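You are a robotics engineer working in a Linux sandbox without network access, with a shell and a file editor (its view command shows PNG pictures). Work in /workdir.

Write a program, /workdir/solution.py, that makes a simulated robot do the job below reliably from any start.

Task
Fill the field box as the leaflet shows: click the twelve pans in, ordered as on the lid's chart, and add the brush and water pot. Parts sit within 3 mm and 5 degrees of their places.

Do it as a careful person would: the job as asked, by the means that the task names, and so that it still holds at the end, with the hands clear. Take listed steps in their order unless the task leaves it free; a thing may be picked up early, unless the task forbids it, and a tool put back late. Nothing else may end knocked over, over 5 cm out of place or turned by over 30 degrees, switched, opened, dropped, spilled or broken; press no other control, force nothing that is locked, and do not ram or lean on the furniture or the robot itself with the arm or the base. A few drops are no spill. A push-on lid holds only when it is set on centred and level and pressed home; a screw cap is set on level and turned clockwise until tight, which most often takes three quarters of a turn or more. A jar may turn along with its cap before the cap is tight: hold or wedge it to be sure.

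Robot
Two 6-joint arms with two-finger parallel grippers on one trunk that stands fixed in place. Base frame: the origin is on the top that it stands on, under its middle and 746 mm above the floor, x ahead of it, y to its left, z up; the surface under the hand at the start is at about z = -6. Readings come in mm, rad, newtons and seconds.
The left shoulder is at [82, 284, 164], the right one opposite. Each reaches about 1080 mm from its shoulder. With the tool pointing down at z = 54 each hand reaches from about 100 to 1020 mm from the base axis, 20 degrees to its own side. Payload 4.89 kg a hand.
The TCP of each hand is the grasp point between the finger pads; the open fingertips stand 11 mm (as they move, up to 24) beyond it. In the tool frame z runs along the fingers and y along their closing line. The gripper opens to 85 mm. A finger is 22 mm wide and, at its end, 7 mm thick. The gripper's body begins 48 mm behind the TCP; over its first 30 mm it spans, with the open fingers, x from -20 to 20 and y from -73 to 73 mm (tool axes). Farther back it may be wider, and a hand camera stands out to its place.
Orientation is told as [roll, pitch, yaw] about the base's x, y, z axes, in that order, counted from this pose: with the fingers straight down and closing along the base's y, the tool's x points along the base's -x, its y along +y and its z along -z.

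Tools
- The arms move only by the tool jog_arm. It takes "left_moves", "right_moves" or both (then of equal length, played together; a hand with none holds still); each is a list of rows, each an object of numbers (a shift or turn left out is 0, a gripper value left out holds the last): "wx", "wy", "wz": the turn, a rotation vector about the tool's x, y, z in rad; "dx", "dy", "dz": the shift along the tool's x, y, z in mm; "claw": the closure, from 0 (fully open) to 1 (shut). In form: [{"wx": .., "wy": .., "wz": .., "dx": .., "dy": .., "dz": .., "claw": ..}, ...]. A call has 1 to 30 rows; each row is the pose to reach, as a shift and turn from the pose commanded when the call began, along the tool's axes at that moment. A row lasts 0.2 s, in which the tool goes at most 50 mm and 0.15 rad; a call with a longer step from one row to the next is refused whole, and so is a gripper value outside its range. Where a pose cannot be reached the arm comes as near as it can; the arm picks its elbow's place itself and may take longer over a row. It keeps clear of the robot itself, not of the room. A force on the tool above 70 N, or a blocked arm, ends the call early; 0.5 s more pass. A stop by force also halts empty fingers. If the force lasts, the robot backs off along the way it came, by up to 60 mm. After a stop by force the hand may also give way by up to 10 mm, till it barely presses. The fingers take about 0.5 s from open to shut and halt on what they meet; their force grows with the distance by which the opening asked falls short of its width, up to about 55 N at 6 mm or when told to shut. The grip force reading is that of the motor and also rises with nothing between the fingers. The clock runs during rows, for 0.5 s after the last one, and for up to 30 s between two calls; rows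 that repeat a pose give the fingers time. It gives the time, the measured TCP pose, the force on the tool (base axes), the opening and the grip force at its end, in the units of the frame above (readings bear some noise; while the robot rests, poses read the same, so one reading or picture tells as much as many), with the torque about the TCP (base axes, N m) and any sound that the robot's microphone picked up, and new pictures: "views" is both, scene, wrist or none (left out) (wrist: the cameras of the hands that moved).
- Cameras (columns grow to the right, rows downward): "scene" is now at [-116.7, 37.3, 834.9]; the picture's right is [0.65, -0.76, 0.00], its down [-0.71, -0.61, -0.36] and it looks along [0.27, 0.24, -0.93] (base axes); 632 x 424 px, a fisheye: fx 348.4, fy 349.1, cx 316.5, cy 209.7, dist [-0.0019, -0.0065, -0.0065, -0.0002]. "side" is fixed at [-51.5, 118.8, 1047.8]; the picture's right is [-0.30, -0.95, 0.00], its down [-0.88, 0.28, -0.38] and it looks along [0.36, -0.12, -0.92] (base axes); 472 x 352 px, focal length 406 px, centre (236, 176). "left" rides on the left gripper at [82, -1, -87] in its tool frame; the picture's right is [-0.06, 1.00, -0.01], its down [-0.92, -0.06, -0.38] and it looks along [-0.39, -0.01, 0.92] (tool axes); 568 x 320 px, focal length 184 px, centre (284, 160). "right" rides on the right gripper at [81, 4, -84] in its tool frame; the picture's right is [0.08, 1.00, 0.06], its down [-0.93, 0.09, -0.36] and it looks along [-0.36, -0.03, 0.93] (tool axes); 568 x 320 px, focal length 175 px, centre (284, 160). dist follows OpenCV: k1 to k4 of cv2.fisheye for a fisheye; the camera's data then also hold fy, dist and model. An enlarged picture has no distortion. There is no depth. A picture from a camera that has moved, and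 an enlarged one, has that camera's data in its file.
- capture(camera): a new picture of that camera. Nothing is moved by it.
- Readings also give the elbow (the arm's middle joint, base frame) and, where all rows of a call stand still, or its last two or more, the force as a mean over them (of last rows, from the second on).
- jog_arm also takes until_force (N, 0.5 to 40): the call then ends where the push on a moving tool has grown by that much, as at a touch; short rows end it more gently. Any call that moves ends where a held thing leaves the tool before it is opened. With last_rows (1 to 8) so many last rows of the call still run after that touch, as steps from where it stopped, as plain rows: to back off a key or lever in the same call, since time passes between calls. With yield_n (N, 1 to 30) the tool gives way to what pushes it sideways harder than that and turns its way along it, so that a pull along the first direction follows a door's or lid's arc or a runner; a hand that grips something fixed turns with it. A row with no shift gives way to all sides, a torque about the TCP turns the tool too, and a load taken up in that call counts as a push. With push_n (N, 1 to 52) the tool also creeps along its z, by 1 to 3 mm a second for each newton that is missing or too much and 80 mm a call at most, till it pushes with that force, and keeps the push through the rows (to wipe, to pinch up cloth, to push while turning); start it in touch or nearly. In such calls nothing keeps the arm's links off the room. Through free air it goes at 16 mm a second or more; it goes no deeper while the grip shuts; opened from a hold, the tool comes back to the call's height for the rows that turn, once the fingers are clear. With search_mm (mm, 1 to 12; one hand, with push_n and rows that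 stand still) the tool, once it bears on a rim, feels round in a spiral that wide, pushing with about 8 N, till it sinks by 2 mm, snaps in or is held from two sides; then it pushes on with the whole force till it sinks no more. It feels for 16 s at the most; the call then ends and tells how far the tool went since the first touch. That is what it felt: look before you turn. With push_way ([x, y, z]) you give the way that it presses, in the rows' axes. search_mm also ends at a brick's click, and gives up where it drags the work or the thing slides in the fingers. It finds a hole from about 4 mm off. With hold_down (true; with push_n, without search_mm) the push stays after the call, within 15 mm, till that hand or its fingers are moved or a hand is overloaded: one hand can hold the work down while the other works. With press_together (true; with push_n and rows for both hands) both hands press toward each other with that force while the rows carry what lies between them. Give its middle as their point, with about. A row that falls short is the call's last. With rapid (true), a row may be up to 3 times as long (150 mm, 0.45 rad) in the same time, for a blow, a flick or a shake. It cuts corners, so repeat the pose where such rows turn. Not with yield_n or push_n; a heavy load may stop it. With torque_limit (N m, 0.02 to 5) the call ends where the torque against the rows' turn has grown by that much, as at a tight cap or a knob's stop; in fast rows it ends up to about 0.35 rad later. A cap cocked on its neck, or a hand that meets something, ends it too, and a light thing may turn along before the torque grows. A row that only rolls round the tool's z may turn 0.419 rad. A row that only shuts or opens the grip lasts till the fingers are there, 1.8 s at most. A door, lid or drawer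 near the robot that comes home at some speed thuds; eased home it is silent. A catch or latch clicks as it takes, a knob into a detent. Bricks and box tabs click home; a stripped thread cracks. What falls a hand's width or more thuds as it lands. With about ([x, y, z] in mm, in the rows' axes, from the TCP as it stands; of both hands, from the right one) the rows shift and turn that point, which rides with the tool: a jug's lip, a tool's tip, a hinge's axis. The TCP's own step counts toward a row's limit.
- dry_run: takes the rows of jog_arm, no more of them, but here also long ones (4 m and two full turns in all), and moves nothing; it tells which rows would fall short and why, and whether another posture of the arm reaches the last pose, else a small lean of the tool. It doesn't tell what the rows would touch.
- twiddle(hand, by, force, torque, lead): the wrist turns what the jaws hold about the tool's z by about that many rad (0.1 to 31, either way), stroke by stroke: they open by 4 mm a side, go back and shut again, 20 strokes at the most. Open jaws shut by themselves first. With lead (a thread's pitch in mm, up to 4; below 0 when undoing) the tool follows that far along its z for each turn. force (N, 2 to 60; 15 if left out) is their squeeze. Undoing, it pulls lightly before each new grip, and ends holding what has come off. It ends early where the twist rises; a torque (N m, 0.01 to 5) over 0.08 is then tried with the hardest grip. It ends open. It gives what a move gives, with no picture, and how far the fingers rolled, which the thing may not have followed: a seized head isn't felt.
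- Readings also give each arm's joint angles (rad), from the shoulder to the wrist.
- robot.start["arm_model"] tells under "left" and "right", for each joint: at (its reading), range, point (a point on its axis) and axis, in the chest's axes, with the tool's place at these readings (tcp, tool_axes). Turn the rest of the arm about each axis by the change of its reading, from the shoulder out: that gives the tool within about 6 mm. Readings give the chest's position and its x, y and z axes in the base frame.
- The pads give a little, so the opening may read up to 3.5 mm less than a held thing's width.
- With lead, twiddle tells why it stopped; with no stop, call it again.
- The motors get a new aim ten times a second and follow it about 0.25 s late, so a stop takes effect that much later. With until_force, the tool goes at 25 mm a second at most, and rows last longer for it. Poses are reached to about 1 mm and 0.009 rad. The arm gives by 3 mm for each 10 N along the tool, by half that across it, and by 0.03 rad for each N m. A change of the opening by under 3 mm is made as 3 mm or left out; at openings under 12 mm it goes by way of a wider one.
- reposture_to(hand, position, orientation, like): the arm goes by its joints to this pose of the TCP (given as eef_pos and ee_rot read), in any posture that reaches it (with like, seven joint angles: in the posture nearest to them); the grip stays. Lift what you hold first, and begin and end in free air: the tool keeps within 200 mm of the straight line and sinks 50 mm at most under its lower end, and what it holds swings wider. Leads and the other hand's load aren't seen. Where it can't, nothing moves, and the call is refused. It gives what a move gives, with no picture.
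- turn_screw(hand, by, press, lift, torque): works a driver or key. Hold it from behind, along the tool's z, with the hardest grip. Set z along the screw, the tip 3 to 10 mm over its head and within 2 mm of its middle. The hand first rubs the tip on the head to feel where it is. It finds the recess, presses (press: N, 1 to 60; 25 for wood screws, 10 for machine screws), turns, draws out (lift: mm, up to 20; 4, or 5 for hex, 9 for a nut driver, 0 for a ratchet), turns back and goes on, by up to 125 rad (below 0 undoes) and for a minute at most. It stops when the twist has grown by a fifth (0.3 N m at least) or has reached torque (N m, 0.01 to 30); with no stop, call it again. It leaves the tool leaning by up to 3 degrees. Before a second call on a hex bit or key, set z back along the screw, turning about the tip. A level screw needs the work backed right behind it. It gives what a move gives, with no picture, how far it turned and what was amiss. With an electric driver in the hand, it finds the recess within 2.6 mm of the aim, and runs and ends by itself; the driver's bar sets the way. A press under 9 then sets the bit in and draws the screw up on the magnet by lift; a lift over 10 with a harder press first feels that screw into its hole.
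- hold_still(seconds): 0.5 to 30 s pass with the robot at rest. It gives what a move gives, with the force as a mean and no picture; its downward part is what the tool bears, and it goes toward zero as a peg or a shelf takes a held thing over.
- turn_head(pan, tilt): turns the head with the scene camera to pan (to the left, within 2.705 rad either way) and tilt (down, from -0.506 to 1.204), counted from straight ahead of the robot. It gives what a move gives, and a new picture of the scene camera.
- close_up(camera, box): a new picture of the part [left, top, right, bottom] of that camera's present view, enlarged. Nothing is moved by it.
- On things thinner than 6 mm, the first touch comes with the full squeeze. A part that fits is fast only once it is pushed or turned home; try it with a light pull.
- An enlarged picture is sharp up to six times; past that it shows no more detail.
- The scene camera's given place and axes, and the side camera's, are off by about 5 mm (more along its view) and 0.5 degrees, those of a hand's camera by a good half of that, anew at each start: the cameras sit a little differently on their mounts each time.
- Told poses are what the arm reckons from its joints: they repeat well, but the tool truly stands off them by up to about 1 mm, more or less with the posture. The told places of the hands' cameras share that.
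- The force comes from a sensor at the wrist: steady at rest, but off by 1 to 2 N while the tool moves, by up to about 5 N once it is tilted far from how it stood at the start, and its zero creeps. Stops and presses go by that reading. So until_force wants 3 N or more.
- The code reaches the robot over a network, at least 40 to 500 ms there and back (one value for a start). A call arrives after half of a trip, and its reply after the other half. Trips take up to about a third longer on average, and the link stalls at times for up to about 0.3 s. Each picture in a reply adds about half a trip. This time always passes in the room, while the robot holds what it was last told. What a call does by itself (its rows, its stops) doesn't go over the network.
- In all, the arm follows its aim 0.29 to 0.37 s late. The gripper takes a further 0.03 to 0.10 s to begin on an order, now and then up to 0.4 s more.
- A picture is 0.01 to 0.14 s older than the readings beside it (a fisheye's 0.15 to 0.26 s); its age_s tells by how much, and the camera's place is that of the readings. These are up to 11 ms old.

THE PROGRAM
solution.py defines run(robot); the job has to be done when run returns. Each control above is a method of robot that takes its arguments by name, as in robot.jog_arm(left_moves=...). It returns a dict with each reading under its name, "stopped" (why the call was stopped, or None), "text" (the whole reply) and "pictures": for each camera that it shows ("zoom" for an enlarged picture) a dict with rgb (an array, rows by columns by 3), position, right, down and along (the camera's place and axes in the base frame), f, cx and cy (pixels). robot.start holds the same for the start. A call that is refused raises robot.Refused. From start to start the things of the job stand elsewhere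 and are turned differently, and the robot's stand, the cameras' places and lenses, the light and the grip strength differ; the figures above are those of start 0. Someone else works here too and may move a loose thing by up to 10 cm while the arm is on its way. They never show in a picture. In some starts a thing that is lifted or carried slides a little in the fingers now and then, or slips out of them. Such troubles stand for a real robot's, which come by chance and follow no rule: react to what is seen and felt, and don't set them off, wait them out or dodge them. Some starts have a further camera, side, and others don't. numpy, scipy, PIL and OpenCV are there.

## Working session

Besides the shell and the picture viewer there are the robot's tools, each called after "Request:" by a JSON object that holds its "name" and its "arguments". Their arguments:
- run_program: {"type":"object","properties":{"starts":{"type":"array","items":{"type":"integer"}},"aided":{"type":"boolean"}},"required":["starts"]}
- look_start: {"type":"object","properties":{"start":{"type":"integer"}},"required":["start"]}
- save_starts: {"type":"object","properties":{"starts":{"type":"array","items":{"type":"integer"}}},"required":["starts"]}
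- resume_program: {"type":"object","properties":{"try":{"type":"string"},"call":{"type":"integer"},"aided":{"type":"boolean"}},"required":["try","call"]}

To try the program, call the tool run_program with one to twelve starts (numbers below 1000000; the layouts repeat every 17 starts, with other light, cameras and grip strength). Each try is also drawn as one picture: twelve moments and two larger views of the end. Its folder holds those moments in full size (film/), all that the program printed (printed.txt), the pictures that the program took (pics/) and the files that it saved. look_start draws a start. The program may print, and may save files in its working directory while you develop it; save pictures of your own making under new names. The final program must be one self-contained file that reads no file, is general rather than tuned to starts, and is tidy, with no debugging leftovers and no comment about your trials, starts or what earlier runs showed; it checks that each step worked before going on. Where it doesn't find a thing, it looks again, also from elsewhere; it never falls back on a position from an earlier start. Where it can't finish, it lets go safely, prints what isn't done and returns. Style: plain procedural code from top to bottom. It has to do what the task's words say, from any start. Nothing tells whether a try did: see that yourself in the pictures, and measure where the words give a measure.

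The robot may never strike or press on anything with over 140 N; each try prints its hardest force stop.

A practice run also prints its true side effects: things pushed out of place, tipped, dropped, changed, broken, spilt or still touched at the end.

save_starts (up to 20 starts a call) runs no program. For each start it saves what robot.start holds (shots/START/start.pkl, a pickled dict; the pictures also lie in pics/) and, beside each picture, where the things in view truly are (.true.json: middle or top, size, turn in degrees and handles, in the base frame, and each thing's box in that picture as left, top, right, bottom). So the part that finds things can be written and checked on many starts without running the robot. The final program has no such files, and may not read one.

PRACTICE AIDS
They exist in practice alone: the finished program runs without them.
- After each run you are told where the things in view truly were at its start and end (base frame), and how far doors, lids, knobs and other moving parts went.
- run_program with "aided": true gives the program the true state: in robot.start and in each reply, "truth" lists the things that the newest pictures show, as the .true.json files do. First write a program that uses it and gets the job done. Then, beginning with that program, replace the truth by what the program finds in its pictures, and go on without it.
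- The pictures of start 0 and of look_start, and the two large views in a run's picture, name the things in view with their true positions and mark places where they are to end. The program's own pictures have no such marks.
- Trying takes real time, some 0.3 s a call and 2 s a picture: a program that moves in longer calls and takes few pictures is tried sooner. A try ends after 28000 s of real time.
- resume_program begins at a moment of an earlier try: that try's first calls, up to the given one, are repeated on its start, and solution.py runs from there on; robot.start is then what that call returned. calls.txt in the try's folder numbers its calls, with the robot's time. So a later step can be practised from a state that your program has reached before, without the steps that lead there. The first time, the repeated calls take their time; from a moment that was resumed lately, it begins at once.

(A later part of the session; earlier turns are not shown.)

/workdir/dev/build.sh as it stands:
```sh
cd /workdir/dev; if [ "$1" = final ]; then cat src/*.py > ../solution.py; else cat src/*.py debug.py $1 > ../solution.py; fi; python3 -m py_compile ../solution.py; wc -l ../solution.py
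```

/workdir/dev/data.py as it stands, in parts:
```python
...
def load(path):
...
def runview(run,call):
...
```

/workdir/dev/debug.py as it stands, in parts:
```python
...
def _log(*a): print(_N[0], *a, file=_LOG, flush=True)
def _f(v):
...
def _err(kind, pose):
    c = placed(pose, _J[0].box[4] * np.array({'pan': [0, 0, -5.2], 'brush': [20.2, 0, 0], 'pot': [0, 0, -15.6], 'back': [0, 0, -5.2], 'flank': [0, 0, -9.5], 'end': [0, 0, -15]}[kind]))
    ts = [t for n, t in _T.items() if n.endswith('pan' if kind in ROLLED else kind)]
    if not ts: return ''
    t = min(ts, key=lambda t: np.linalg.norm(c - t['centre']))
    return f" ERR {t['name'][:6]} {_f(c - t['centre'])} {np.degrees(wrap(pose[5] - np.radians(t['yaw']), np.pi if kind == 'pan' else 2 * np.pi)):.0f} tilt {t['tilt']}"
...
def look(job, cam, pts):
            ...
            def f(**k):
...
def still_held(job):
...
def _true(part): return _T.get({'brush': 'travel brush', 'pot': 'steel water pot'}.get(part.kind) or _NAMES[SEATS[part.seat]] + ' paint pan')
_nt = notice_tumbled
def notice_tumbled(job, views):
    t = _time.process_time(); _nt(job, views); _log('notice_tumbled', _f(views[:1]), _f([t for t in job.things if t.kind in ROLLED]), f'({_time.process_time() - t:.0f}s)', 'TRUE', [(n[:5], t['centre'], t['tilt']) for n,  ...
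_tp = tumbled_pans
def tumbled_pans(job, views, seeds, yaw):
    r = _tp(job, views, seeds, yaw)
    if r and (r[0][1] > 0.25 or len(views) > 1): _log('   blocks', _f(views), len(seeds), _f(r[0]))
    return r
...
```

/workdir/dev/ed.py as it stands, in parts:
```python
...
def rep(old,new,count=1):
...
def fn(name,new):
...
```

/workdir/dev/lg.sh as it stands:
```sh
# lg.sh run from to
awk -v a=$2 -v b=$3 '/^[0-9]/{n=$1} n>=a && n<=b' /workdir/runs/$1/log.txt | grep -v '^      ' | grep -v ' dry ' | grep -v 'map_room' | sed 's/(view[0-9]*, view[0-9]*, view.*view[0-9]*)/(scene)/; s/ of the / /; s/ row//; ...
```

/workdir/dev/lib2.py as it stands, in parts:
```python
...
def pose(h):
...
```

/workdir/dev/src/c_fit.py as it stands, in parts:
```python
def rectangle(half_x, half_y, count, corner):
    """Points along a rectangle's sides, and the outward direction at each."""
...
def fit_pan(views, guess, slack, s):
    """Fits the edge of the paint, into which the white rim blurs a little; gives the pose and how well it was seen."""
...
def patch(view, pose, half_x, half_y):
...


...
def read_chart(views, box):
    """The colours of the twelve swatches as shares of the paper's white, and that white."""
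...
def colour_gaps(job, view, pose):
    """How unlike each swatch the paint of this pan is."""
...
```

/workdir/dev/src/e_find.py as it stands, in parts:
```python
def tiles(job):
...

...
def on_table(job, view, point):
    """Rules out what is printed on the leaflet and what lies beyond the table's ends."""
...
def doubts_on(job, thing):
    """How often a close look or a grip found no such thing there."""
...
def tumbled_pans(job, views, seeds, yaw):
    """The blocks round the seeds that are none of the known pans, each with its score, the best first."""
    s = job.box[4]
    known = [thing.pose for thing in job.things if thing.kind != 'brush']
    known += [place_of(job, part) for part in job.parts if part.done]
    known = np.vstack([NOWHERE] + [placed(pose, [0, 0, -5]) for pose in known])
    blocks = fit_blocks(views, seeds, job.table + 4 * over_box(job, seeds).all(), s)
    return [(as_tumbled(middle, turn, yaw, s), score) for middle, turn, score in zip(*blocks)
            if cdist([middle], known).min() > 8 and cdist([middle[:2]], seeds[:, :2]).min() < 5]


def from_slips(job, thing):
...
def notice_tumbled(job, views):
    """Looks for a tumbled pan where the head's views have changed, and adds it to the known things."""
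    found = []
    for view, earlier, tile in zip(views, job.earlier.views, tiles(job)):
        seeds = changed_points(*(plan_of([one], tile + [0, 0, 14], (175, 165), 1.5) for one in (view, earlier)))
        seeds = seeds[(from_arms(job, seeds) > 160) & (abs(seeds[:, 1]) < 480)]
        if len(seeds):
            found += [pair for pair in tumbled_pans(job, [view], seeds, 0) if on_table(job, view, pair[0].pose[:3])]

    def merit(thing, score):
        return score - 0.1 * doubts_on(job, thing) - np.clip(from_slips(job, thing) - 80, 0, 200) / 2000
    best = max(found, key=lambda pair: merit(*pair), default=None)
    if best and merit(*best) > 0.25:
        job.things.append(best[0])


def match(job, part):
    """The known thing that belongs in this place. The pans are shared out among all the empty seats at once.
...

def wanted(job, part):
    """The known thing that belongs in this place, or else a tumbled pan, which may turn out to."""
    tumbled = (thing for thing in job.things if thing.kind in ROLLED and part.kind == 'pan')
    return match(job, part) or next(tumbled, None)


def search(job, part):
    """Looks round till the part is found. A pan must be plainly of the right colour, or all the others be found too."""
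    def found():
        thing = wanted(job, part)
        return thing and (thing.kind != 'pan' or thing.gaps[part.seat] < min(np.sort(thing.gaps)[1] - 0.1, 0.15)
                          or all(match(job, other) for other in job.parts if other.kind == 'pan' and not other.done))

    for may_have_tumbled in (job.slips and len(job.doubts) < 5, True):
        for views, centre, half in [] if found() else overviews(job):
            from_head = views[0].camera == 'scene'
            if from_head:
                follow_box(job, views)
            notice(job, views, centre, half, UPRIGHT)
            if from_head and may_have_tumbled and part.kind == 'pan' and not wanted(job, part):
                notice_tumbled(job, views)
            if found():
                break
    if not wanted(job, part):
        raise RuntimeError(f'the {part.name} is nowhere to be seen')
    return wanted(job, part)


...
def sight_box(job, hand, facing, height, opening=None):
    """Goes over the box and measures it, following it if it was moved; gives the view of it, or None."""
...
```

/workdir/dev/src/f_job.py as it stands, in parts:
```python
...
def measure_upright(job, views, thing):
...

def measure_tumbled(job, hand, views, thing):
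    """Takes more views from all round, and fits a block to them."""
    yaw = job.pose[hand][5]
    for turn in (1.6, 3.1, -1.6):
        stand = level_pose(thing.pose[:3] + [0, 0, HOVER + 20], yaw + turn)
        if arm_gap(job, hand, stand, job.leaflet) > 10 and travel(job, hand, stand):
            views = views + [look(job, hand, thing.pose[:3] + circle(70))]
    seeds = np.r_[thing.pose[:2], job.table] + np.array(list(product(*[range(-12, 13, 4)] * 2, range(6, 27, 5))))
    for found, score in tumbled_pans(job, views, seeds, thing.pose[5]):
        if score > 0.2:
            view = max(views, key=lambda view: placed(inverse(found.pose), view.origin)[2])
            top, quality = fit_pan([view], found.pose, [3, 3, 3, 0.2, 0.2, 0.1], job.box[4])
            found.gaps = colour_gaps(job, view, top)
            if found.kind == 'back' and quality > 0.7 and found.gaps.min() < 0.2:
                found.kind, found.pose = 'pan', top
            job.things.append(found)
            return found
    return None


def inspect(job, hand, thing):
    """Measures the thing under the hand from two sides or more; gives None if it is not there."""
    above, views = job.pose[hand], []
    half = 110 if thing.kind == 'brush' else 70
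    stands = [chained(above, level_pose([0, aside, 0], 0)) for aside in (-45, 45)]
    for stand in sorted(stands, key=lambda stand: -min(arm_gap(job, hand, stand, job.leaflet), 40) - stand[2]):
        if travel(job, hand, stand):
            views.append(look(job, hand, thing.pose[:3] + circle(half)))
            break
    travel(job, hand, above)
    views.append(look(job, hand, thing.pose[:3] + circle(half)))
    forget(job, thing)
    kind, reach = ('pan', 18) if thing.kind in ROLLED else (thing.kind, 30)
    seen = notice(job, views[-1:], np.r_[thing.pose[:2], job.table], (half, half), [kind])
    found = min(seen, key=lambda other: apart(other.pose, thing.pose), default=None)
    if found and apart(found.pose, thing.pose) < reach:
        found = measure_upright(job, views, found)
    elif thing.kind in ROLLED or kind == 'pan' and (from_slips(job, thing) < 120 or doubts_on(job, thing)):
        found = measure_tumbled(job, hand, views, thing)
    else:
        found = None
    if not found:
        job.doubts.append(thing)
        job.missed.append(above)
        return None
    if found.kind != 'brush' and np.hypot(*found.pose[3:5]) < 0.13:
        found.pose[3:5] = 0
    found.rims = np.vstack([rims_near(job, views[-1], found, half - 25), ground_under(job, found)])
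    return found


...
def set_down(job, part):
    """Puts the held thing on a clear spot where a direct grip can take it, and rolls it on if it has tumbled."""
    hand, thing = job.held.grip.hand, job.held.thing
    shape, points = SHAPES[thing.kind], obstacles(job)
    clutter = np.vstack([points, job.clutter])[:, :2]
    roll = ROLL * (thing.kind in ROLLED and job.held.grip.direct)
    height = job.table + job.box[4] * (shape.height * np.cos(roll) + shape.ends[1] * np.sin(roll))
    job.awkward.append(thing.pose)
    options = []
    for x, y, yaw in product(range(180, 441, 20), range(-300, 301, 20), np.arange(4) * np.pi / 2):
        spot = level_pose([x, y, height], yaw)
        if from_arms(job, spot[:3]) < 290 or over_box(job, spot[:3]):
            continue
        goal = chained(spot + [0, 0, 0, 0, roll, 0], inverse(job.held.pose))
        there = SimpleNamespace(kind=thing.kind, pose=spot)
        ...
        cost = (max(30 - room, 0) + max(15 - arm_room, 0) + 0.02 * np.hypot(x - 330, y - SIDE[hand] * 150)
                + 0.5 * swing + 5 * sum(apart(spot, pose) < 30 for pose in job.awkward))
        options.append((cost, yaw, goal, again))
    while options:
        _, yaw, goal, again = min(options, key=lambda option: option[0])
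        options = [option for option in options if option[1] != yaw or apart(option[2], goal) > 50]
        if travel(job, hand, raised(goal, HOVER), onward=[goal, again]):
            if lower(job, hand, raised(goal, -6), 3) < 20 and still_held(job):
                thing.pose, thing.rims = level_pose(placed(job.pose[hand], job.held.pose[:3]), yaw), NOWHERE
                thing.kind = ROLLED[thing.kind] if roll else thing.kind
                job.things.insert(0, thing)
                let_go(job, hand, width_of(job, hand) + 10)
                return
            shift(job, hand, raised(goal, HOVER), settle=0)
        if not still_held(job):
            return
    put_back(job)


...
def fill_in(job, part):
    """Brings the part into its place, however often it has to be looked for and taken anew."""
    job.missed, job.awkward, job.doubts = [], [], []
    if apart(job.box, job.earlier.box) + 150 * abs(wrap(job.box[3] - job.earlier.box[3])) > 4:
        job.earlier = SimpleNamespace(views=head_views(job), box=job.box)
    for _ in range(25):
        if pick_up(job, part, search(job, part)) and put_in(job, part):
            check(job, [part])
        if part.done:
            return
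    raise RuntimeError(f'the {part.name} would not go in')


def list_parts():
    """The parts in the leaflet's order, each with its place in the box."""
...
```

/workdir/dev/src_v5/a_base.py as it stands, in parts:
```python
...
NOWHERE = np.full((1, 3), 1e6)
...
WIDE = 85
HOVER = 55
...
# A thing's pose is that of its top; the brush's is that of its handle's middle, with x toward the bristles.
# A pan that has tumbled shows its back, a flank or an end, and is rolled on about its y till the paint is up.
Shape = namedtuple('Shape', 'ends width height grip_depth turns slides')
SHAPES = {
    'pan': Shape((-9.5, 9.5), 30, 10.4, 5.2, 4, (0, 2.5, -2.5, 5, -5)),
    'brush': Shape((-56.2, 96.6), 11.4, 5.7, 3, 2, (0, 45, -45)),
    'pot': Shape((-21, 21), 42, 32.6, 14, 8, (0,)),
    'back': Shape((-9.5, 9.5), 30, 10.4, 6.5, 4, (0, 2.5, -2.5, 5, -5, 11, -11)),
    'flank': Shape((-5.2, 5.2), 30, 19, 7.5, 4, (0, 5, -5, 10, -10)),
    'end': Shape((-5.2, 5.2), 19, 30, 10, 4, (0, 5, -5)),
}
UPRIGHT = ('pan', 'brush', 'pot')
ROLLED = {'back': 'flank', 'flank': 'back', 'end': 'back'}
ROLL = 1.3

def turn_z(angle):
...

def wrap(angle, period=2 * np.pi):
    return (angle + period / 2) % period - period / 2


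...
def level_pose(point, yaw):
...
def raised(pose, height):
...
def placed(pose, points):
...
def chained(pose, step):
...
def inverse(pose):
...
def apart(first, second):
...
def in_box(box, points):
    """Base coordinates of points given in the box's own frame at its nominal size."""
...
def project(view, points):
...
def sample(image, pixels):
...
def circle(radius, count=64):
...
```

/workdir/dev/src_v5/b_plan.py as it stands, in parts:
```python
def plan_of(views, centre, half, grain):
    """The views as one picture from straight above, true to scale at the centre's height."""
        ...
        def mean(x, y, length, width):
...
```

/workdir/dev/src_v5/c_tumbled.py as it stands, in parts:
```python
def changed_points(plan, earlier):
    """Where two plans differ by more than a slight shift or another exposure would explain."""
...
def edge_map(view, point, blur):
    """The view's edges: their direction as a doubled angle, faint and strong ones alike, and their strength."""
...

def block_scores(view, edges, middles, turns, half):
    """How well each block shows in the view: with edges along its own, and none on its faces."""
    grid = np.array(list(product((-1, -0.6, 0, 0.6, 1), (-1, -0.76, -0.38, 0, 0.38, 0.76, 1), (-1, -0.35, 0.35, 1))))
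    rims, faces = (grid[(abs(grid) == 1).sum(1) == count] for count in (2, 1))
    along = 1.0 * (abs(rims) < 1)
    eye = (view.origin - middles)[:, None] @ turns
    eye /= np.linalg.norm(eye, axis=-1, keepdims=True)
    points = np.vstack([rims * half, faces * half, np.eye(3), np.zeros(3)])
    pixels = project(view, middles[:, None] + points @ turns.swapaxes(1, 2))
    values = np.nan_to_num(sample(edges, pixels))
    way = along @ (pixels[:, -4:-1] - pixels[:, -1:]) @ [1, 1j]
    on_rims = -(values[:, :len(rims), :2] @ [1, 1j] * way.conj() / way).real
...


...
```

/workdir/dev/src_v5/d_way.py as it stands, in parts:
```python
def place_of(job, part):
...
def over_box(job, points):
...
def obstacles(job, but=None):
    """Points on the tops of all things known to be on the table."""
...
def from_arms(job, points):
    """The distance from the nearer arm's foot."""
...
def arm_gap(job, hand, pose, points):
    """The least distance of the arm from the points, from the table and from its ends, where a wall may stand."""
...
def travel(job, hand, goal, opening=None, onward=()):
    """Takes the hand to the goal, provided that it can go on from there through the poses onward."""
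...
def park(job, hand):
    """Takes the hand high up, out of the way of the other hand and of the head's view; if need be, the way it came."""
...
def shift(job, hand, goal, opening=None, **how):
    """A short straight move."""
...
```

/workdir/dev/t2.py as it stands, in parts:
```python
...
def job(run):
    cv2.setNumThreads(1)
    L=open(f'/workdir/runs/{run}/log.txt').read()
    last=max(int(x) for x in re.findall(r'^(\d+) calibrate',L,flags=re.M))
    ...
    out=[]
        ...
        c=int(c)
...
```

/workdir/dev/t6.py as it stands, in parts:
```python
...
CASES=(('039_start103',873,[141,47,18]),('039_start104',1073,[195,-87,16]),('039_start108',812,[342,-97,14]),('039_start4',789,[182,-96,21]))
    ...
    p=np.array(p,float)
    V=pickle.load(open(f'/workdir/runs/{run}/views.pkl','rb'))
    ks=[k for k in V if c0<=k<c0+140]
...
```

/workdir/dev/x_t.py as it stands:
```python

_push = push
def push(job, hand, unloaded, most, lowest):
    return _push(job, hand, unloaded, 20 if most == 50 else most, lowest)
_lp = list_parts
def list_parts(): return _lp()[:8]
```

View /workdir/dev/a.png

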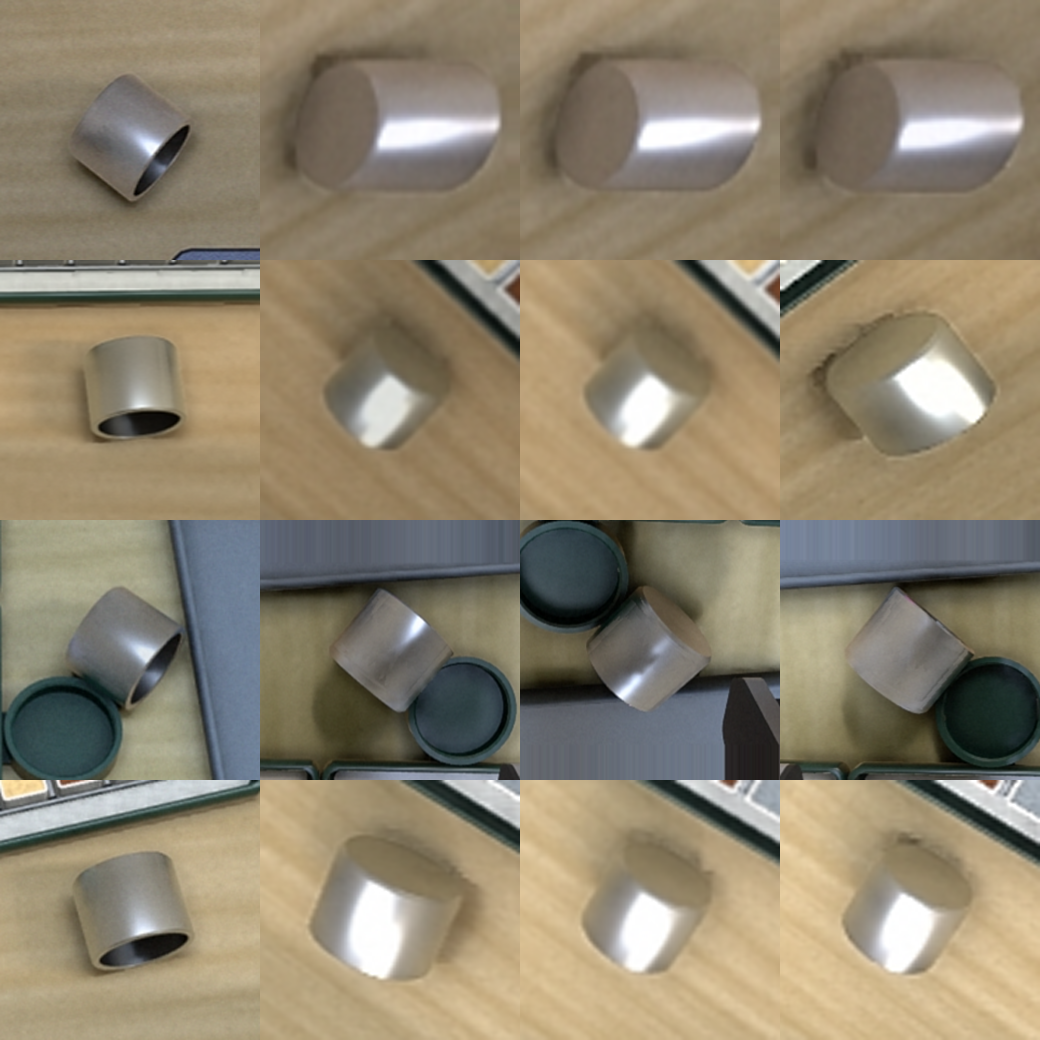

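```bash
cd /workdir/dev; rm -rf src_v6; cp -r src src_v6; cat > e.py <<'E'
from ed import *
rep('''# A pan that has tumbled shows its back, a flank or an end, and is rolled on about its y till the paint is up.
Shape = namedtuple('Shape', 'ends width height grip_depth turns slides')
SHAPES = {
    'pan': Shape((-9.5, 9.5), 30, 10.4, 5.2, 4, (0, 2.5, -2.5, 5, -5)),
    'brush': Shape((-56.2, 96.6), 11.4, 5.7, 3, 2, (0, 45, -45)),
    'pot': Shape((-21, 21), 42, 32.6, 14, 8, (0,)),
    'back': Shape((-9.5, 9.5), 30, 10.4, 6.5, 4, (0, 2.5, -2.5, 5, -5, 11, -11)),
    'flank': Shape((-5.2, 5.2), 30, 19, 7.5, 4, (0, 5, -5, 10, -10)),
    'end': Shape((-5.2, 5.2), 19, 30, 10, 4, (0, 5, -5)),
}
UPRIGHT = ('pan', 'brush', 'pot')
ROLLED = {'back': 'flank', 'flank': 'back', 'end': 'back'}
''','''# A pan that has tumbled shows its back, a flank or an end, and the pot its wall; it is rolled on about its y till it
# is the right way up.
Shape = namedtuple('Shape', 'upright ends width height grip_depth turns slides')
SHAPES = {
    'pan': Shape('pan', (-9.5, 9.5), 30, 10.4, 5.2, 4, (0, 2.5, -2.5, 5, -5)),
    'brush': Shape('brush', (-56.2, 96.6), 11.4, 5.7, 3, 2, (0, 45, -45)),
    'pot': Shape('pot', (-21, 21), 42, 32.6, 14, 8, (0,)),
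    'back': Shape('pan', (-9.5, 9.5), 30, 10.4, 6.5, 4, (0, 2.5, -2.5, 5, -5, 11, -11)),
    'flank': Shape('pan', (-5.2, 5.2), 30, 19, 7.5, 4, (0, 5, -5, 10, -10)),
    'end': Shape('pan', (-5.2, 5.2), 19, 30, 10, 4, (0, 5, -5)),
    'wall': Shape('pot', (-16.3, 16.3), 42, 42, 25.5, 4, (0, 5, -5)),
}
UPRIGHT = ('pan', 'brush', 'pot')
ROLLED = {'back': 'flank', 'flank': 'back', 'end': 'back', 'wall': 'pot'}
''')
fn('block_scores','''
def pan_body(s):
    """Points on a pan's edges, with the ways along and out of each, and on its faces, as shares of its half size."""
    grid = np.array(list(product((-1, -0.6, 0, 0.6, 1), (-1, -0.76, -0.38, 0, 0.38, 0.76, 1), (-1, -0.35, 0.35, 1))))
    rims, faces = (grid[(abs(grid) == 1).sum(1) == count] for count in (2, 1))
    return SimpleNamespace(half=s * np.array([9.2, 14.7, 4.9]), rims=rims, along=1.0 * (abs(rims) < 1),
                           outward=np.trunc(rims), faces=faces, is_round=False, height=14, least=0.2)


def pot_body(s):
    """The same for the pot, as seen from its +x."""
    ring, up = circle(1, 16), np.array([0, 0, 1])
    rims = np.vstack([ring + up, ring - up, list(product([0], (1, -1), (-0.7, -0.25, 0.25, 0.7)))])
    on_ends = abs(rims[:, 2:]) == 1
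    return SimpleNamespace(half=s * np.array([20.7, 20.7, 16.1]), rims=rims,
                           along=np.where(on_ends, np.cross(up, rims), up), outward=np.where(on_ends, rims, [1, 0, 0]),
                           faces=rims[:32] * [0.5, 0.5, 1], is_round=True, height=26, least=0.35)


BODIES = {'pan': pan_body, 'pot': pot_body}


def body_scores(view, edges, middles, turns, body):
    """How well the body shows in the view at each of these poses: with edges along its own, and none on its faces."""
    sight = unit(view.origin - middles)
    if body.is_round:
        across = unit(np.cross(turns[..., 2], sight))
        turns = np.stack([np.cross(across, turns[..., 2]), across, turns[..., 2]], -1)
    eye = sight[:, None] @ turns
    points = np.vstack([body.rims * body.half, body.faces * body.half, np.eye(3), np.zeros(3)])
    pixels = project(view, middles[:, None] + points @ turns.swapaxes(1, 2))
    on_rims, on_faces = np.split(np.nan_to_num(sample(edges, pixels[:, :-4])), [len(body.rims)], 1)
    way = body.along @ (pixels[:, -4:-1] - pixels[:, -1:]) @ [1, 1j]
    agreement = -(on_rims[..., :2] @ [1, 1j] * way.conj() / way).real
    rim_weights = np.clip((body.outward * eye).max(-1) / 0.2 - 0.3, 0, 1) * np.sqrt(1 - (eye[:, 0] @ body.along.T) ** 2)
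    face_weights = np.maximum(eye[:, 0] @ np.trunc(body.faces).T - 0.25, 0)
    return (agreement * rim_weights).sum(1) / 25 - (on_faces[..., 2] * face_weights).sum(1) / face_weights.sum(1).clip(4)
''')
fn('fit_blocks','''
def fit_bodies(views, seeds, floor, body):
    """Finds such bodies, turned any way, by climbing from the seeds; gives their middles, axes and scores."""
    random = np.random.default_rng(0)
    middles = np.repeat(seeds, 100, 0) + random.normal(0, 1, (len(seeds) * 100, 3))
    lying = random.choice([[0, 0], [0, 90], [90, 0]], len(middles), p=[0.5, 0.4, 0.1])
    turns = (Rotation.from_euler('xyz', random.normal(0, [0.25, 0.25, 9], middles.shape)).as_matrix()
             @ Rotation.from_euler('xy', lying, degrees=True).as_matrix())

    def rate(middles, turns):
        seen = np.mean([body_scores(view, edges, middles, turns, body) for view, edges in zip(views, maps)], 0)
        up = abs(turns[:, 2])
        if body.is_round:
            up = np.c_[np.hypot(up[:, 0], up[:, 1]), 0 * seen, up[:, 2]]
        foot = middles[:, 2] - up @ body.half - floor
        return seen - 0.1 * np.median(up, 1) - np.maximum(0.003 * foot, -0.03 * (foot + 1))

    telling = slice(2 * body.is_round, 3)
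    for blur, keep, rounds in ((1.5, 1500, 0), (1.2, 600, 25), (0.6, 300, 40), (0.3, 300, 60)):
        maps = [edge_map(view, seeds.mean(0), blur) for view in views]
        scores = np.concatenate([rate(middles[i:i + 3000], turns[i:i + 3000]) for i in range(0, len(middles), 3000)])
        for _ in range(rounds):
            steps = random.normal(0, blur, (len(middles), 6)) * random.uniform(0.2, 1.5, (len(middles), 1))
            shifted = middles + steps[:, :3]
            turned = Rotation.from_rotvec(steps[:, 3:] / (0.87 * body.half[0])).as_matrix() @ turns
            new = rate(shifted, turned)
            better = new > scores
            middles[better], turns[better], scores[better] = shifted[better], turned[better], new[better]
        order = np.argsort(-scores)
        cells = np.c_[middles[order, :2] / 8, 1.4 * abs(turns[order, :, telling]).reshape(len(order), -1)].round()
        order = order[np.sort(np.unique(cells, axis=0, return_index=True)[1])][:keep]
        middles, turns, scores = middles[order], turns[order], scores[order]
    return middles, turns, scores
''')
fn('as_tumbled','''
def facing_view(views, pose):
    return max(views, key=lambda view: placed(inverse(pose), view.origin)[2])


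def as_tumbled(body, middle, turn, yaw, s):
    """The body as a thing. Of the two ways in which its x may point, it takes the one nearer to the yaw."""
    if body.is_round:
        across = unit(np.cross(turn[:, 2], [0, 0, 1]))
        turn = np.c_[np.cross(across, turn[:, 2]), across, turn[:, 2]]
    up = abs(turn[2]).argmax()
    kind = (('wall', 'wall', 'pot') if body.is_round else ('flank', 'end', 'back'))[up]
    x, z = turn[:, (2, 2, 0)[up]], turn[:, up]
    x, z = x * np.sign(x @ turn_z(yaw)[:, 0]), z * np.sign(z[2])
    angles = Rotation.from_matrix(np.c_[x, np.cross(z, x), z]).as_euler('xyz')
    return SimpleNamespace(kind=kind, pose=np.r_[middle + z * s * SHAPES[kind].height / 2, angles], rims=NOWHERE)


def toward_bottom(views, pose, s):
    """The pose of a pot on its wall, turned so that x points away from its mouth, which is the darker end."""
    def brightness(pose):
        end = chained(pose, np.array([s * SHAPES['wall'].ends[1], 0, -s * SHAPES['wall'].height / 2, 0, np.pi / 2, 0]))
        return np.percentile(patch(facing_view(views, end), end, 10, 10), 25)
    return max(pose, chained(pose, level_pose([0, 0, 0], np.pi)), key=brightness)
''')
rep('''def wrap(angle''','''def unit(vectors):
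    return vectors / (np.linalg.norm(vectors, axis=-1, keepdims=True) + 1e-12)


def wrap(angle''')
fn('tumbled_pans','''
def tumbled_things(job, views, body, seeds, yaw):
    """The bodies round the seeds that are none of the known things, each with its score to spare, the best first."""
    known = [thing.pose for thing in job.things if thing.kind != 'brush']
    known += [place_of(job, part) for part in job.parts if part.done]
    known = np.vstack([NOWHERE] + [placed(pose, [0, 0, -5]) for pose in known])
    fits = fit_bodies(views, seeds, job.table + 4 * over_box(job, seeds).all(), body)
    return [(as_tumbled(body, middle, turn, yaw, job.box[4]), score - body.least) for middle, turn, score in zip(*fits)
            if score > body.least and cdist([middle], known).min() > 8 and cdist([middle[:2]], seeds[:, :2]).min() < 5]
''')
fn('notice_tumbled','''
def notice_tumbled(job, views, kind):
    """Looks for a tumbled pan or pot where the head's views have changed, and adds it to the known things."""
    body, found = BODIES[kind](job.box[4]), []
    for view, earlier, tile in zip(views, job.earlier.views, tiles(job)):
        plans = [plan_of([one], tile + [0, 0, body.height], (175, 165), 1.5) for one in (view, earlier)]
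        seeds = changed_points(*plans)
        seeds = seeds[(from_arms(job, seeds) > 160) & (abs(seeds[:, 1]) < 480)]
        if len(seeds):
            found += [(thing, score) for thing, score in tumbled_things(job, [view], body, seeds, 0)
                      if on_table(job, view, thing.pose[:3])]

    def merit(thing, score):
        return score - 0.1 * doubts_on(job, thing) - np.clip(from_slips(job, thing) - 80, 0, 200) / 2000
    best = max(found, key=lambda pair: merit(*pair), default=None)
    if best and merit(*best) > 0.05:
        job.things.append(best[0])
''')
fn('wanted','''
def wanted(job, part):
    """The known thing that belongs in this place, or else a tumbled one, which may turn out to."""
    tumbled = (thing for thing in job.things if thing.kind in ROLLED and SHAPES[thing.kind].upright == part.kind)
    return match(job, part) or next(tumbled, None)
''')
rep("""            if from_head and may_have_tumbled and part.kind == 'pan' and not wanted(job, part):
                notice_tumbled(job, views)
""","""            if from_head and may_have_tumbled and part.kind in BODIES and not wanted(job, part):
                notice_tumbled(job, views, part.kind)
""")
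fn('measure_tumbled','''
def measure_tumbled(job, hand, views, thing):
    """Takes more views from all round, and fits the thing's body to them."""
    yaw, s = job.pose[hand][5], job.box[4]
    for turn in (1.6, 3.1, -1.6):
        stand = level_pose(thing.pose[:3] + [0, 0, HOVER + 20], yaw + turn)
        if arm_gap(job, hand, stand, job.leaflet) > 10 and travel(job, hand, stand):
            views = views + [look(job, hand, thing.pose[:3] + circle(70))]
    body = BODIES[SHAPES[thing.kind].upright](s)
    spread = np.array(list(product(range(-12, 13, 4), range(-12, 13, 4), range(-8, 13, 5))))
    seeds = np.r_[thing.pose[:2], job.table + body.height] + spread
    for found, _ in tumbled_things(job, views, body, seeds, thing.pose[5]):
        if found.kind == 'wall':
            found.pose = toward_bottom(views, found.pose, s)
        if found.kind == 'back':
            view = facing_view(views, found.pose)
            top, quality = fit_pan([view], found.pose, [3, 3, 3, 0.2, 0.2, 0.1], s)
            found.gaps = colour_gaps(job, view, top)
            if quality > 0.7 and found.gaps.min() < 0.2:
                found.kind, found.pose = 'pan', top
        job.things.append(found)
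        return found
    return None
''')
rep("""    kind, reach = ('pan', 18) if thing.kind in ROLLED else (thing.kind, 30)
""","""    kind, reach = SHAPES[thing.kind].upright, 18 if thing.kind in ROLLED else 30
""")
rep("""    if found and apart(found.pose, thing.pose) < reach:
        found = measure_upright(job, views, found)
    elif thing.kind in ROLLED or kind == 'pan' and (from_slips(job, thing) < 120 or doubts_on(job, thing)):
        found = measure_tumbled(job, hand, views, thing)
    else:
        found = None
    if not found:
""","""    found = measure_upright(job, views, found) if found and apart(found.pose, thing.pose) < reach else None
    if not found and kind in BODIES and (thing.kind in ROLLED or from_slips(job, thing) < 120 or doubts_on(job, thing)):
        found = measure_tumbled(job, hand, views, thing)
    if not found:
""")
rep("""                thing.pose, thing.rims = level_pose(placed(job.pose[hand], job.held.pose[:3]), yaw), NOWHERE
                thing.kind = ROLLED[thing.kind] if roll else thing.kind
""","""                middle = placed(chained(job.pose[hand], job.held.pose), [0, 0, -s * shape.height / 2])
                thing.kind, thing.rims = ROLLED[thing.kind] if roll else thing.kind, NOWHERE
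                thing.pose = raised(level_pose(middle, yaw), s * SHAPES[thing.kind].height / 2)
""")
rep("""    hand, thing = job.held.grip.hand, job.held.thing
""","""    hand, thing, s = job.held.grip.hand, job.held.thing, job.box[4]
""")
rep("""job.table + job.box[4] * (shape.height * np.cos(roll)""","""job.table + s * (shape.height * np.cos(roll)""")
E
python3 e.py; python3 lint.py; python3 - <<'E'
s=open('/workdir/dev/debug.py').read()
s=s.replace("'end': [0, 0, -15]}","'end': [0, 0, -15], 'wall': [0, 0, -21]}").replace("n.endswith('pan' if kind in ROLLED else kind)","n.endswith(SHAPES[kind].upright)")
s=s.replace("def notice_tumbled(job, views):","def notice_tumbled(job, views, kind):").replace("_nt(job, views)","_nt(job, views, kind)").replace("if n.endswith('pan') and t['tilt'] > 8","if n.endswith(kind) and t['tilt'] > 8")
s=s.replace("_tp = tumbled_pans","_tp = tumbled_things").replace("def tumbled_pans(job, views, seeds, yaw):","def tumbled_things(job, views, body, seeds, yaw):").replace("_tp(job, views, seeds, yaw)","_tp(job, views, body, seeds, yaw)").replace("r[0][1] > 0.25","r[0][1] > 0.05")
open('/workdir/dev/debug.py','w').write(s)
E
cat > t7.py <<'E'
from data import *
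from t6 import CASES
import time
for run,c0,p in CASES:
    V=pickle.load(open(f'/workdir/runs/{run}/views.pkl','rb'))
    sc=[k for k in V if V[k][1]['camera']=='scene']
    now=[runview(run,k) for k in sc if k>=c0][:8]; early=[runview(run,k) for k in sc if k>70][:8]
    v=now[0]
    job=SimpleNamespace(box=v.box,table=v.table,things=[],parts=list_parts(),leaflet=NOWHERE,shoulder={'l':np.array([82,284,164.]),'r':np.array([82,-284,164.])})
    body=pot_body(v.box[4]); body.least=0
    print(run,p)
    for view,e,tile in zip(now,early,tiles(job)):
        seeds=changed_points(*[plan_of([one], tile + [0, 0, body.height], (175, 165), 1.5) for one in (view, e)])
        seeds = seeds[(from_arms(job, seeds) > 160) & (abs(seeds[:, 1]) < 480)]
        if len(seeds):
            t=time.time(); r=tumbled_things(job,[view],body,seeds,0)
            far=[x for x in r if apart(x[0].pose,np.array(p))>30]
            if r: print('   ',len(seeds),r[0][0].kind,r[0][0].pose,round(r[0][1],2),'| false',round(far[0][1],2) if far else None,f'{time.time()-t:.1f}s')
E
python3 t7.py
```

```text
long lines: [615]
039_start103 [141, 47, 18]
    17 wall [ 31.59 473.46  42.99   0.    -0.17  -0.03] 0.22 | false 0.22 0.2s
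    811 wall [133.68  44.86  49.37  -0.    -0.04   0.92] 0.37 | false 0.28 1.5s
    425 wall [280.26 -36.93  39.85  -0.    -0.22   0.11] 0.44 | false 0.44 0.9s
    518 wall [ 285.66 -375.27   39.43    0.     -0.04   -1.32] 0.24 | false 0.24 1.0s
    4 wall [414.1  292.15  42.25   0.    -0.3   -0.03] 0.19 | false 0.19 0.2s
    1048 wall [320.32  12.24  42.11  -0.    -0.26   0.1 ] 0.32 | false 0.32 1.7s
    263 wall [294.51 -51.93  40.76  -0.     0.    -1.41] 0.3 | false 0.3 0.6s
    310 wall [ 310.14 -370.53   40.29   -0.     -0.62   -1.55] 0.21 | false 0.21 0.7s
039_start104 [195, -87, 16]
    197 wall [272.83 290.66  37.52   0.    -0.11  -0.06] 0.27 | false 0.27 0.5s
    484 wall [258.65 -21.95  38.4   -0.     0.17  -1.39] 0.34 | false 0.34 1.0s
    1883 wall [259.79 -23.42  36.38  -0.     0.12  -1.5 ] 0.46 | false 0.46 2.4s
    253 wall [ 210.96 -419.93   34.93   -0.     -0.09    0.02] 0.33 | false 0.33 0.6s
    159 wall [307.5  283.75  48.21  -0.    -0.1    1.49] 0.27 | false 0.27 0.5s
    845 wall [387.21  86.22  38.54   0.     0.05   1.48] 0.29 | false 0.29 1.4s
    815 wall [318.19 -62.26  39.99  -0.    -0.22   0.02] 0.48 | false 0.48 1.4s
    379 wall [ 363.39 -316.98   39.7     0.     -0.63    0.09] 0.18 | false 0.18 0.8s
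039_start108 [342, -97, 14]
    484 wall [ 45.05 463.22  36.75   0.     0.06   0.08] 0.29 | false 0.29 1.2s
    1484 wall [264.31  20.49  34.52  -0.    -0.6   -0.05] 0.47 | false 0.47 2.5s
    630 wall [273.88  -2.07  33.99  -0.    -0.18   0.01] 0.45 | false 0.45 1.4s
    91 wall [ 312.8  -367.46   37.87   -0.     -0.14    0.04] 0.2 | false 0.2 0.4s
    9 wall [571.68 335.95  35.91   0.    -0.13  -0.99] 0.15 | false 0.15 0.2s
    1218 wall [328.15  -2.58  35.77   0.    -0.5   -0.01] 0.5 | false 0.5 2.1s
    1505 wall [332.83 -22.21  38.91  -0.     0.13  -1.51] 0.44 | false 0.44 2.3s
    145 wall [ 308.26 -368.94   37.64    0.     -0.13   -0.03] 0.26 | false 0.26 0.5s
039_start4 [182, -96, 21]
    148 wall [245.82   9.67  48.69   0.    -0.02  -1.35] 0.31 | false 0.31 0.5s
    1258 wall [243.65 -62.33  48.02  -0.    -0.16   0.25] 0.48 | false 0.48 2.2s
    222 wall [ 310.52 -114.08   45.23    0.     -0.22   -0.02] 0.28 | false 0.28 0.7s
```

```bash
cd /workdir/dev; cat > e.py <<'E'
from ed import *
fn('pan_body','''
def pan_body(s):
    """Points on a pan's edges and faces, as shares of its half size, with the ways along and out of them."""
    grid = np.array(list(product((-1, -0.6, 0, 0.6, 1), (-1, -0.76, -0.38, 0, 0.38, 0.76, 1), (-1, -0.35, 0.35, 1))))
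    rims, faces = (grid[(abs(grid) == 1).sum(1) == count] for count in (2, 1))
    return SimpleNamespace(half=s * np.array([9.2, 14.7, 4.9]), is_round=False, height=14, least=0.2, rims=rims,
                           along=1.0 * (abs(rims) < 1), outward=np.trunc(rims), faces=faces, normals=np.trunc(faces))
''')
fn('pot_body','''
def pot_body(s):
    """The same for the pot, as seen from its +x."""
    ring, up = circle(1, 16), np.array([0, 0, 1])
    rims = np.vstack([ring + up, ring - up, list(product([0], (1, -1), (-0.7, -0.25, 0.25, 0.7)))])
    on_ends = abs(rims[:, 2:]) == 1
    faces = np.vstack([ring + z * up for z in (-0.7, -0.35, 0, 0.35, 0.7)])
    return SimpleNamespace(half=s * np.array([20.7, 20.7, 16.1]), is_round=True, height=26, least=0.35, rims=rims,
                           along=np.where(on_ends, np.cross(up, rims), up), outward=np.where(on_ends, rims, [1, 0, 0]),
                           faces=faces, normals=faces * [1, 1, 0])
''')
rep("""    face_weights = np.maximum(eye[:, 0] @ np.trunc(body.faces).T - 0.25, 0)
    return (agreement * rim_weights).sum(1) / 25 - (on_faces[..., 2] * face_weights).sum(1) / face_weights.sum(1).clip(4)
""","""    face_weights = np.maximum(eye[:, 0] @ body.normals.T - 0.25, 0)
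    face_weights /= face_weights.sum(1, keepdims=True).clip(4)
    return (agreement * rim_weights).sum(1) / 25 - (on_faces[..., 2] * face_weights).sum(1)
""")
E
python3 e.py; python3 t7.py | cut -c1-100
```

```text
039_start103 [141, 47, 18]
    17 pot [ 29.54 473.46  38.08   0.    -0.31   1.03] 0.13 | false 0.13 0.2s
    811 pot [139.11  41.11  37.91   0.    -0.08  -0.76] 0.28 | false 0.19 1.9s
    425 wall [279.54 -36.77  42.44  -0.    -0.21   0.1 ] 0.32 | false 0.32 1.1s
    518 wall [ 273.22 -380.5    41.97   -0.      0.47   -0.14] 0.19 | false 0.19 1.2s
    4 wall [408.91 286.19  41.42  -0.    -0.36   0.16] 0.19 | false 0.19 0.2s
    1048 wall [420.44 275.66  41.53  -0.    -0.2    0.3 ] 0.22 | false 0.22 2.0s
    263 pot [325.94 -30.86  39.63  -0.    -0.22  -0.01] 0.21 | false 0.21 0.7s
    310 pot [ 322.21 -366.16   40.15   -0.     -0.47   -1.25] 0.19 | false 0.19 0.8s
039_start104 [195, -87, 16]
    197 wall [312.82 292.39  34.96  -0.    -0.06   0.16] 0.24 | false 0.24 0.6s
    484 wall [271.48 289.09  41.43   0.    -0.06  -0.03] 0.25 | false 0.25 1.3s
    1883 pot [ 260.28 -107.49   36.38    0.     -0.15   -0.45] 0.33 | false 0.33 3.2s
    253 wall [ 223.22 -417.35   36.69   -0.      0.19   -0.03] 0.31 | false 0.31 0.7s
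    159 wall [310.85 280.42  38.36  -0.    -0.1    1.47] 0.24 | false 0.24 0.5s
    845 wall [389.96  89.29  40.36   0.     0.13   1.47] 0.29 | false 0.29 1.8s
    815 wall [ 319.96 -106.53   38.09   -0.     -0.22    0.02] 0.36 | false 0.36 1.7s
    379 wall [ 364.78 -323.11   37.54    0.     -0.64    0.09] 0.16 | false 0.16 1.0s
039_start108 [342, -97, 14]
    484 wall [247.9  334.73  41.35   0.     0.21   0.23] 0.24 | false 0.24 1.3s
    1484 pot [269.46  42.91  31.91   0.    -0.12   0.92] 0.32 | false 0.32 2.8s
    630 wall [272.21  -1.94  37.69   0.    -0.19  -0.  ] 0.33 | false 0.33 1.5s
    91 wall [ 325.13 -375.33   34.45   -0.      0.2    -1.4 ] 0.18 | false 0.18 0.4s
    9 pot [578.05 325.99  32.67  -0.    -0.54   0.97] 0.1 | false 0.1 0.2s
    1218 wall [329.49  -2.6   37.67   0.    -0.23  -0.01] 0.37 | false 0.37 2.3s
    1505 wall [328.23  -2.66  39.13  -0.    -0.24   0.01] 0.31 | false 0.31 2.7s
    145 wall [ 307.63 -368.53   39.13    0.     -0.11   -0.03] 0.22 | false 0.22 0.5s
039_start4 [182, -96, 21]
    148 pot [274.85  17.73  43.88  -0.    -0.21  -0.38] 0.24 | false 0.24 0.5s
    1258 wall [181.58 -96.51  43.99   0.     0.02   0.21] 0.38 | false 0.31 2.4s
    222 pot [ 313.06 -112.19   39.65    0.     -0.26   -0.45] 0.25 | false 0.25 0.6s
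```

```bash
cd /workdir/dev; cat > e.py <<'E'
from ed import *
rep("is_round=False, height=14, least=0.2, rims=rims,","is_round=False, height=14, rims=rims,")
rep("is_round=True, height=26, least=0.35, rims=rims,","is_round=True, height=26, rims=rims,")
rep("each with its score to spare, the best first","each with its score, the best first")
rep("job.box[4]), score - body.least) for","job.box[4]), score) for")
rep("if score > body.least and","if score > 0.2 and")
rep("merit(*best) > 0.05","merit(*best) > 0.25")
rep("""    if apart(job.box, job.earlier.box) + 150 * abs(wrap(job.box[3] - job.earlier.box[3])) > 4:
""","""    moved = apart(job.box, job.earlier.box) + 150 * abs(wrap(job.box[3] - job.earlier.box[3]))
    if moved > 4 or part.kind == 'pot' and match(job, part):
""")
E
python3 e.py; sed -i 's/r\[0\]\[1\] > 0.05/r[0][1] > 0.25/' debug.py; cat > mkres.py <<'E'
import sys,re
run=sys.argv[1]; L=open(f'/workdir/runs/{run}/log.txt').read()
cal={h:(list(map(float,b.split())),list(map(float,f.split()))) for h,b,f in re.findall(r'calibrate  (\w+) -> True \[(.*?)\]\[(.*?)\]',L)}
print('resume at',re.search(r'^(\d+) > fill_in  water pot',L,flags=re.M)[1])
open('/workdir/dev/x_t.py','w').write(f'''
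_CAL = {cal}
def calibrate(job, hand):
    box, fix = map(np.array, _CAL[hand]); job.fix[hand] = fix; job.gauge[hand] = box[[2, 4]]; job.table = box[2] - 6 * box[4]
    sight_box(job, hand, np.pi, 100, WIDE)
    job.chart[hand] = read_chart([look(job, hand, in_box(job.box, rectangle(85, 60, 2, 0)[0] + [0, 130, 0]))], job.box)
    for p in job.parts[:13]: p.done = True
    return True
_fill2 = fill_in
def fill_in(job, part):
    if not part.done: _fill2(job, part)
_rng = np.random.default_rng(); _DROPPED = []; _put2 = put_in
def put_in(job, part):
    if part.kind != 'pot' or len(_DROPPED) >= {sys.argv[2]} or not job.held.grip.direct or job.held.thing.kind != 'pot': return _put2(job, part)
    _DROPPED.append(part.name); h = job.held.grip.hand
    for _ in range(30):
        xy = [[_rng.uniform(-80, 80), _rng.uniform(-75, -60)], [_rng.uniform(-80, 80), _rng.uniform(-18, 18)], [_rng.uniform(80, 135), _rng.uniform(-40, 40)], [_rng.uniform(-80, 80), _rng.uniform(60, 75)]][_rng.integers(4)]
        pose = np.r_[in_box(job.box, [*xy, 0])[:2], job.table + 97, 0, 0, _rng.uniform(-1.6, 1.6)]
        way = level_pose(turn_z(_rng.uniform(0, 6.3))[:, 0] * _rng.uniform(0, 25), 0)
        if min(arm_gap(job, h, pose + k * way, obstacles(job)) for k in (-1, 1)) > 3 and travel(job, h, pose - way, onward=[pose + way]):
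            shift(job, h, pose + way, 60); shift(job, h, raised(pose + way, 20), 0)
            _log('INJECT'); still_held(job); park(job, h); job.robot.capture(camera='scene'); t = _true(part)
            _log('LANDED', part.kind, t['centre'], t['tilt'], _f((t['centre'] - job.box[:3]) @ turn_z(job.box[3])))
            job.missed, job.awkward, job.doubts = [], [], []
            return False
    return _put2(job, part)
_ov = overviews; _OV = [0]
def overviews(job):
    for i, o in enumerate(_ov(job)):
        if i == 1:
            _OV[0] += 1
            if _OV[0] > 1: raise SystemError('lost')
        yield o
''')
E
python3 mkres.py 039_start103 7; sh build.sh x_t.py; python3 lint.py
```

```text
resume at 705
1593 ../solution.py
long lines: []
```

Request:
{"name": "resume_program", "arguments": {"try": "039_start103", "call": 705, "aided": true}}

```text
start 103: the program crashed; ended at 1214 s after 197 calls; force stops 0; side effects: none; picture: runs/040_start103/film.png
truly, at the start (base frame, mm): field box middle [317.0, -16.0, 7.0], turned -84.0 degrees; travel brush middle [376.0, 241.0, 13.0], turned 29.0 degrees; steel water pot middle [328.0, -352.0, 20.0], turned 167.0 degrees; primrose paint pan middle [167.0, -103.0, 2.0], turned 154.0 degrees; marigold paint pan middle [289.0, -254.0, 8.0], turned 100.0 degrees; vermilion paint pan middle [301.0, -303.0, 8.0], turned -54.0 degrees; magenta paint pan middle [364.0, -310.0, 8.0], turned 151.0 degrees; violet paint pan middle [230.0, 364.0, 2.0], turned -106.0 degrees; cobalt paint pan middle [353.0, 184.0, 8.0], turned 171.0 degrees; turquoise paint pan middle [104.0, -62.0, 2.0], turned -45.0 degrees; leaf green paint pan middle [297.0, 248.0, 8.0], turned 94.0 degrees; buff paint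 pan middle [468.0, -214.0, 2.0], turned 146.0 degrees; sepia paint pan middle [350.0, -246.0, 8.0], turned 21.0 degrees; slate paint pan middle [207.0, 188.0, 8.0], turned 5.0 degrees; lamp black paint pan middle [459.0, 168.0, 2.0], turned 22.0 degrees; field box leaflet middle [615.0, 15.0, 129.0], turned -88.0 degrees
truly, at the end (base frame, mm): field box middle [317.0, -12.0, 7.0], turned -85.0 degrees; travel brush middle [315.0, 13.0, 14.0], turned -85.0 degrees; steel water pot middle [506.0, 76.0, 25.0], turned 123.0 degrees; primrose paint pan middle [339.0, 73.0, 8.0], turned -85.0 degrees; marigold paint pan middle [341.0, 50.0, 8.0], turned 95.0 degrees; vermilion paint pan middle [343.0, 27.0, 8.0], turned -85.0 degrees; magenta paint pan middle [345.0, 4.0, 8.0], turned 95.0 degrees; violet paint pan middle [347.0, -19.0, 8.0], turned -85.0 degrees; cobalt paint pan middle [349.0, -42.0, 8.0], turned 95.0 degrees; turquoise paint pan middle [280.0, 68.0, 8.0], turned 96.0 degrees; leaf green paint pan middle [282.0, 44.0, 8.0], turned 95.0 degrees; buff paint pan middle [284.0, 21.0, 8.0], turned 95.0 degrees; sepia paint pan middle [286.0, -2.0, 8.0], turned 95.0 degrees; slate paint pan middle [288.0, -25.0, 8.0], turned -85.0 degrees; lamp black paint pan middle [290.0, -48.0, 8.0], turned 95.0 degrees; pan tray middle [297.0, 224.0, 6.0], turned -88.0 degrees
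truly, parts that move: field box lid turns from 0 (shut) to 180 (open) degrees: 180 at the start, 180 to 180 on the way, 180 at the end
Traceback (most recent call last):
  File "solution.py", line 1522, in run
    try: _run(robot)
         ~~~~^^^^^^^
  File "solution.py", line 1438, in run
    attempt(job, fill_in, part)
    ~~~~~~~^^^^^^^^^^^^^^^^^^^^
  File "solution.py", line 1424, in attempt
    step(job, *details)
    ~~~~^^^^^^^^^^^^^^^
  File "solution.py", line 1571, in fill_in
    if not part.done: _fill2(job, part)
                      ~~~~~~^^^^^^^^^^^
  File "solution.py", line 1474, in g
    t = _time.process_time(); r = fn(*a, **k); t = _time.process_time() - t
                                  ~~^^^^^^^^^
  File "solution.py", line 1389, in fill_in
    if pick_up(job, part, search(job, part)) and put_in(job, part):
                          ~~~~~~^^^^^^^^^^^
  File "solution.py", line 937, in search
    for views, centre, half in [] if found() else overviews(job):
                               ^^^^^^^^^^^^^^^^^^^^^^^^^^^^^^^^^
  File "solution.py", line 1592, in overviews
    if _OV[0] > 1: raise SystemError('lost')
                   ^^^^^^^^^^^^^^^^^^^^^^^^^
SystemError: lost
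```

```bash
cd /workdir; cat dev/rec.sh; sh dev/lg.sh 040_start103 30 2000 170 | grep 'LANDED\|LOST\|inspect\|blocks\|tumbled\|MISSED\|set_down.*>\|STOP\|check\|approach\|held' | sed 's/notice_tumbled.*TRUE/NT/' | head -90
```

```text
# rec.sh run from to : recovery-related lines only
sh /workdir/dev/lg.sh $1 $2 $3 400 | grep 'approach\|inspect\|tumbled\|blocks\|MISSED\|INJECT\|LOST\|STOP\|> fill_in\|press_home\|check.*False\|lower.* 3 ->\|DRAG' | sed 's/\(tumbled\).*(\([0-9]*s\))/\1 \2/; s/lower \(left\|right\) \[\([^ ]* [^ ]*\) [^]]*\] 3 ->/lower \2 >/; s/view//g; s/approach grip/a/; s/inspect/I/; s/ lean / l/; s/ slide / s/; s/ yaw / /; s/ERR [a-z ]*\[/E[/; s/press_home.*->/press/' | awk '/ a (left|right)/{if(p=="I")print; p="a"; next} {p=$2; print}' | cut -c1-${4:-130}
49 approach grip right w41 yaw 0.00 lean 0 slide 0 sp 10 rise 0 True 
55 inspect None 
55 MISSED
57 approach grip right w41 yaw 0.00 lean 0 slide 0 sp 10 rise 0 True 
63 inspect pot[300.6 -364.4 37.3 0 0 0] ERR steel [0.6 -0.4 2.0] -166 tilt 0 
65 approach grip right w41 yaw 0.00 lean 0 slide 0 sp 10 rise 0 True 
73 LOST pot [501.8 78.2 114.1 0.003 0.002 -0.799] from [300.6 -364.4 37.3 0 0 0] boxXY [48.8 -65.0 111.2]
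77 LANDED pot [506.0, 76.0, 25.0] 30 [46.3 -69.1 22.1]
87 approach grip right w41 yaw 0.00 lean 0 slide 0 sp 10 rise 0 True 
93 inspect None 
93 MISSED
105 approach grip right w41 yaw 1.57 lean 0 slide 0 sp 10 rise 0 True 
121 inspect None (4.1s)
121 MISSED
133 approach grip right w41 yaw 0.79 lean 0 slide 0 sp 10 rise 0 True 
149 inspect None (4.2s)
149 MISSED
159 NT [('steel', [506.0, 76.0, 25.0], 30)]
175 approach grip right w41 yaw -0.79 lean 0 slide 0 sp 10 rise 0 True 
181 inspect None 
181 MISSED
191 NT [('steel', [506.0, 76.0, 25.0], 30)]
```

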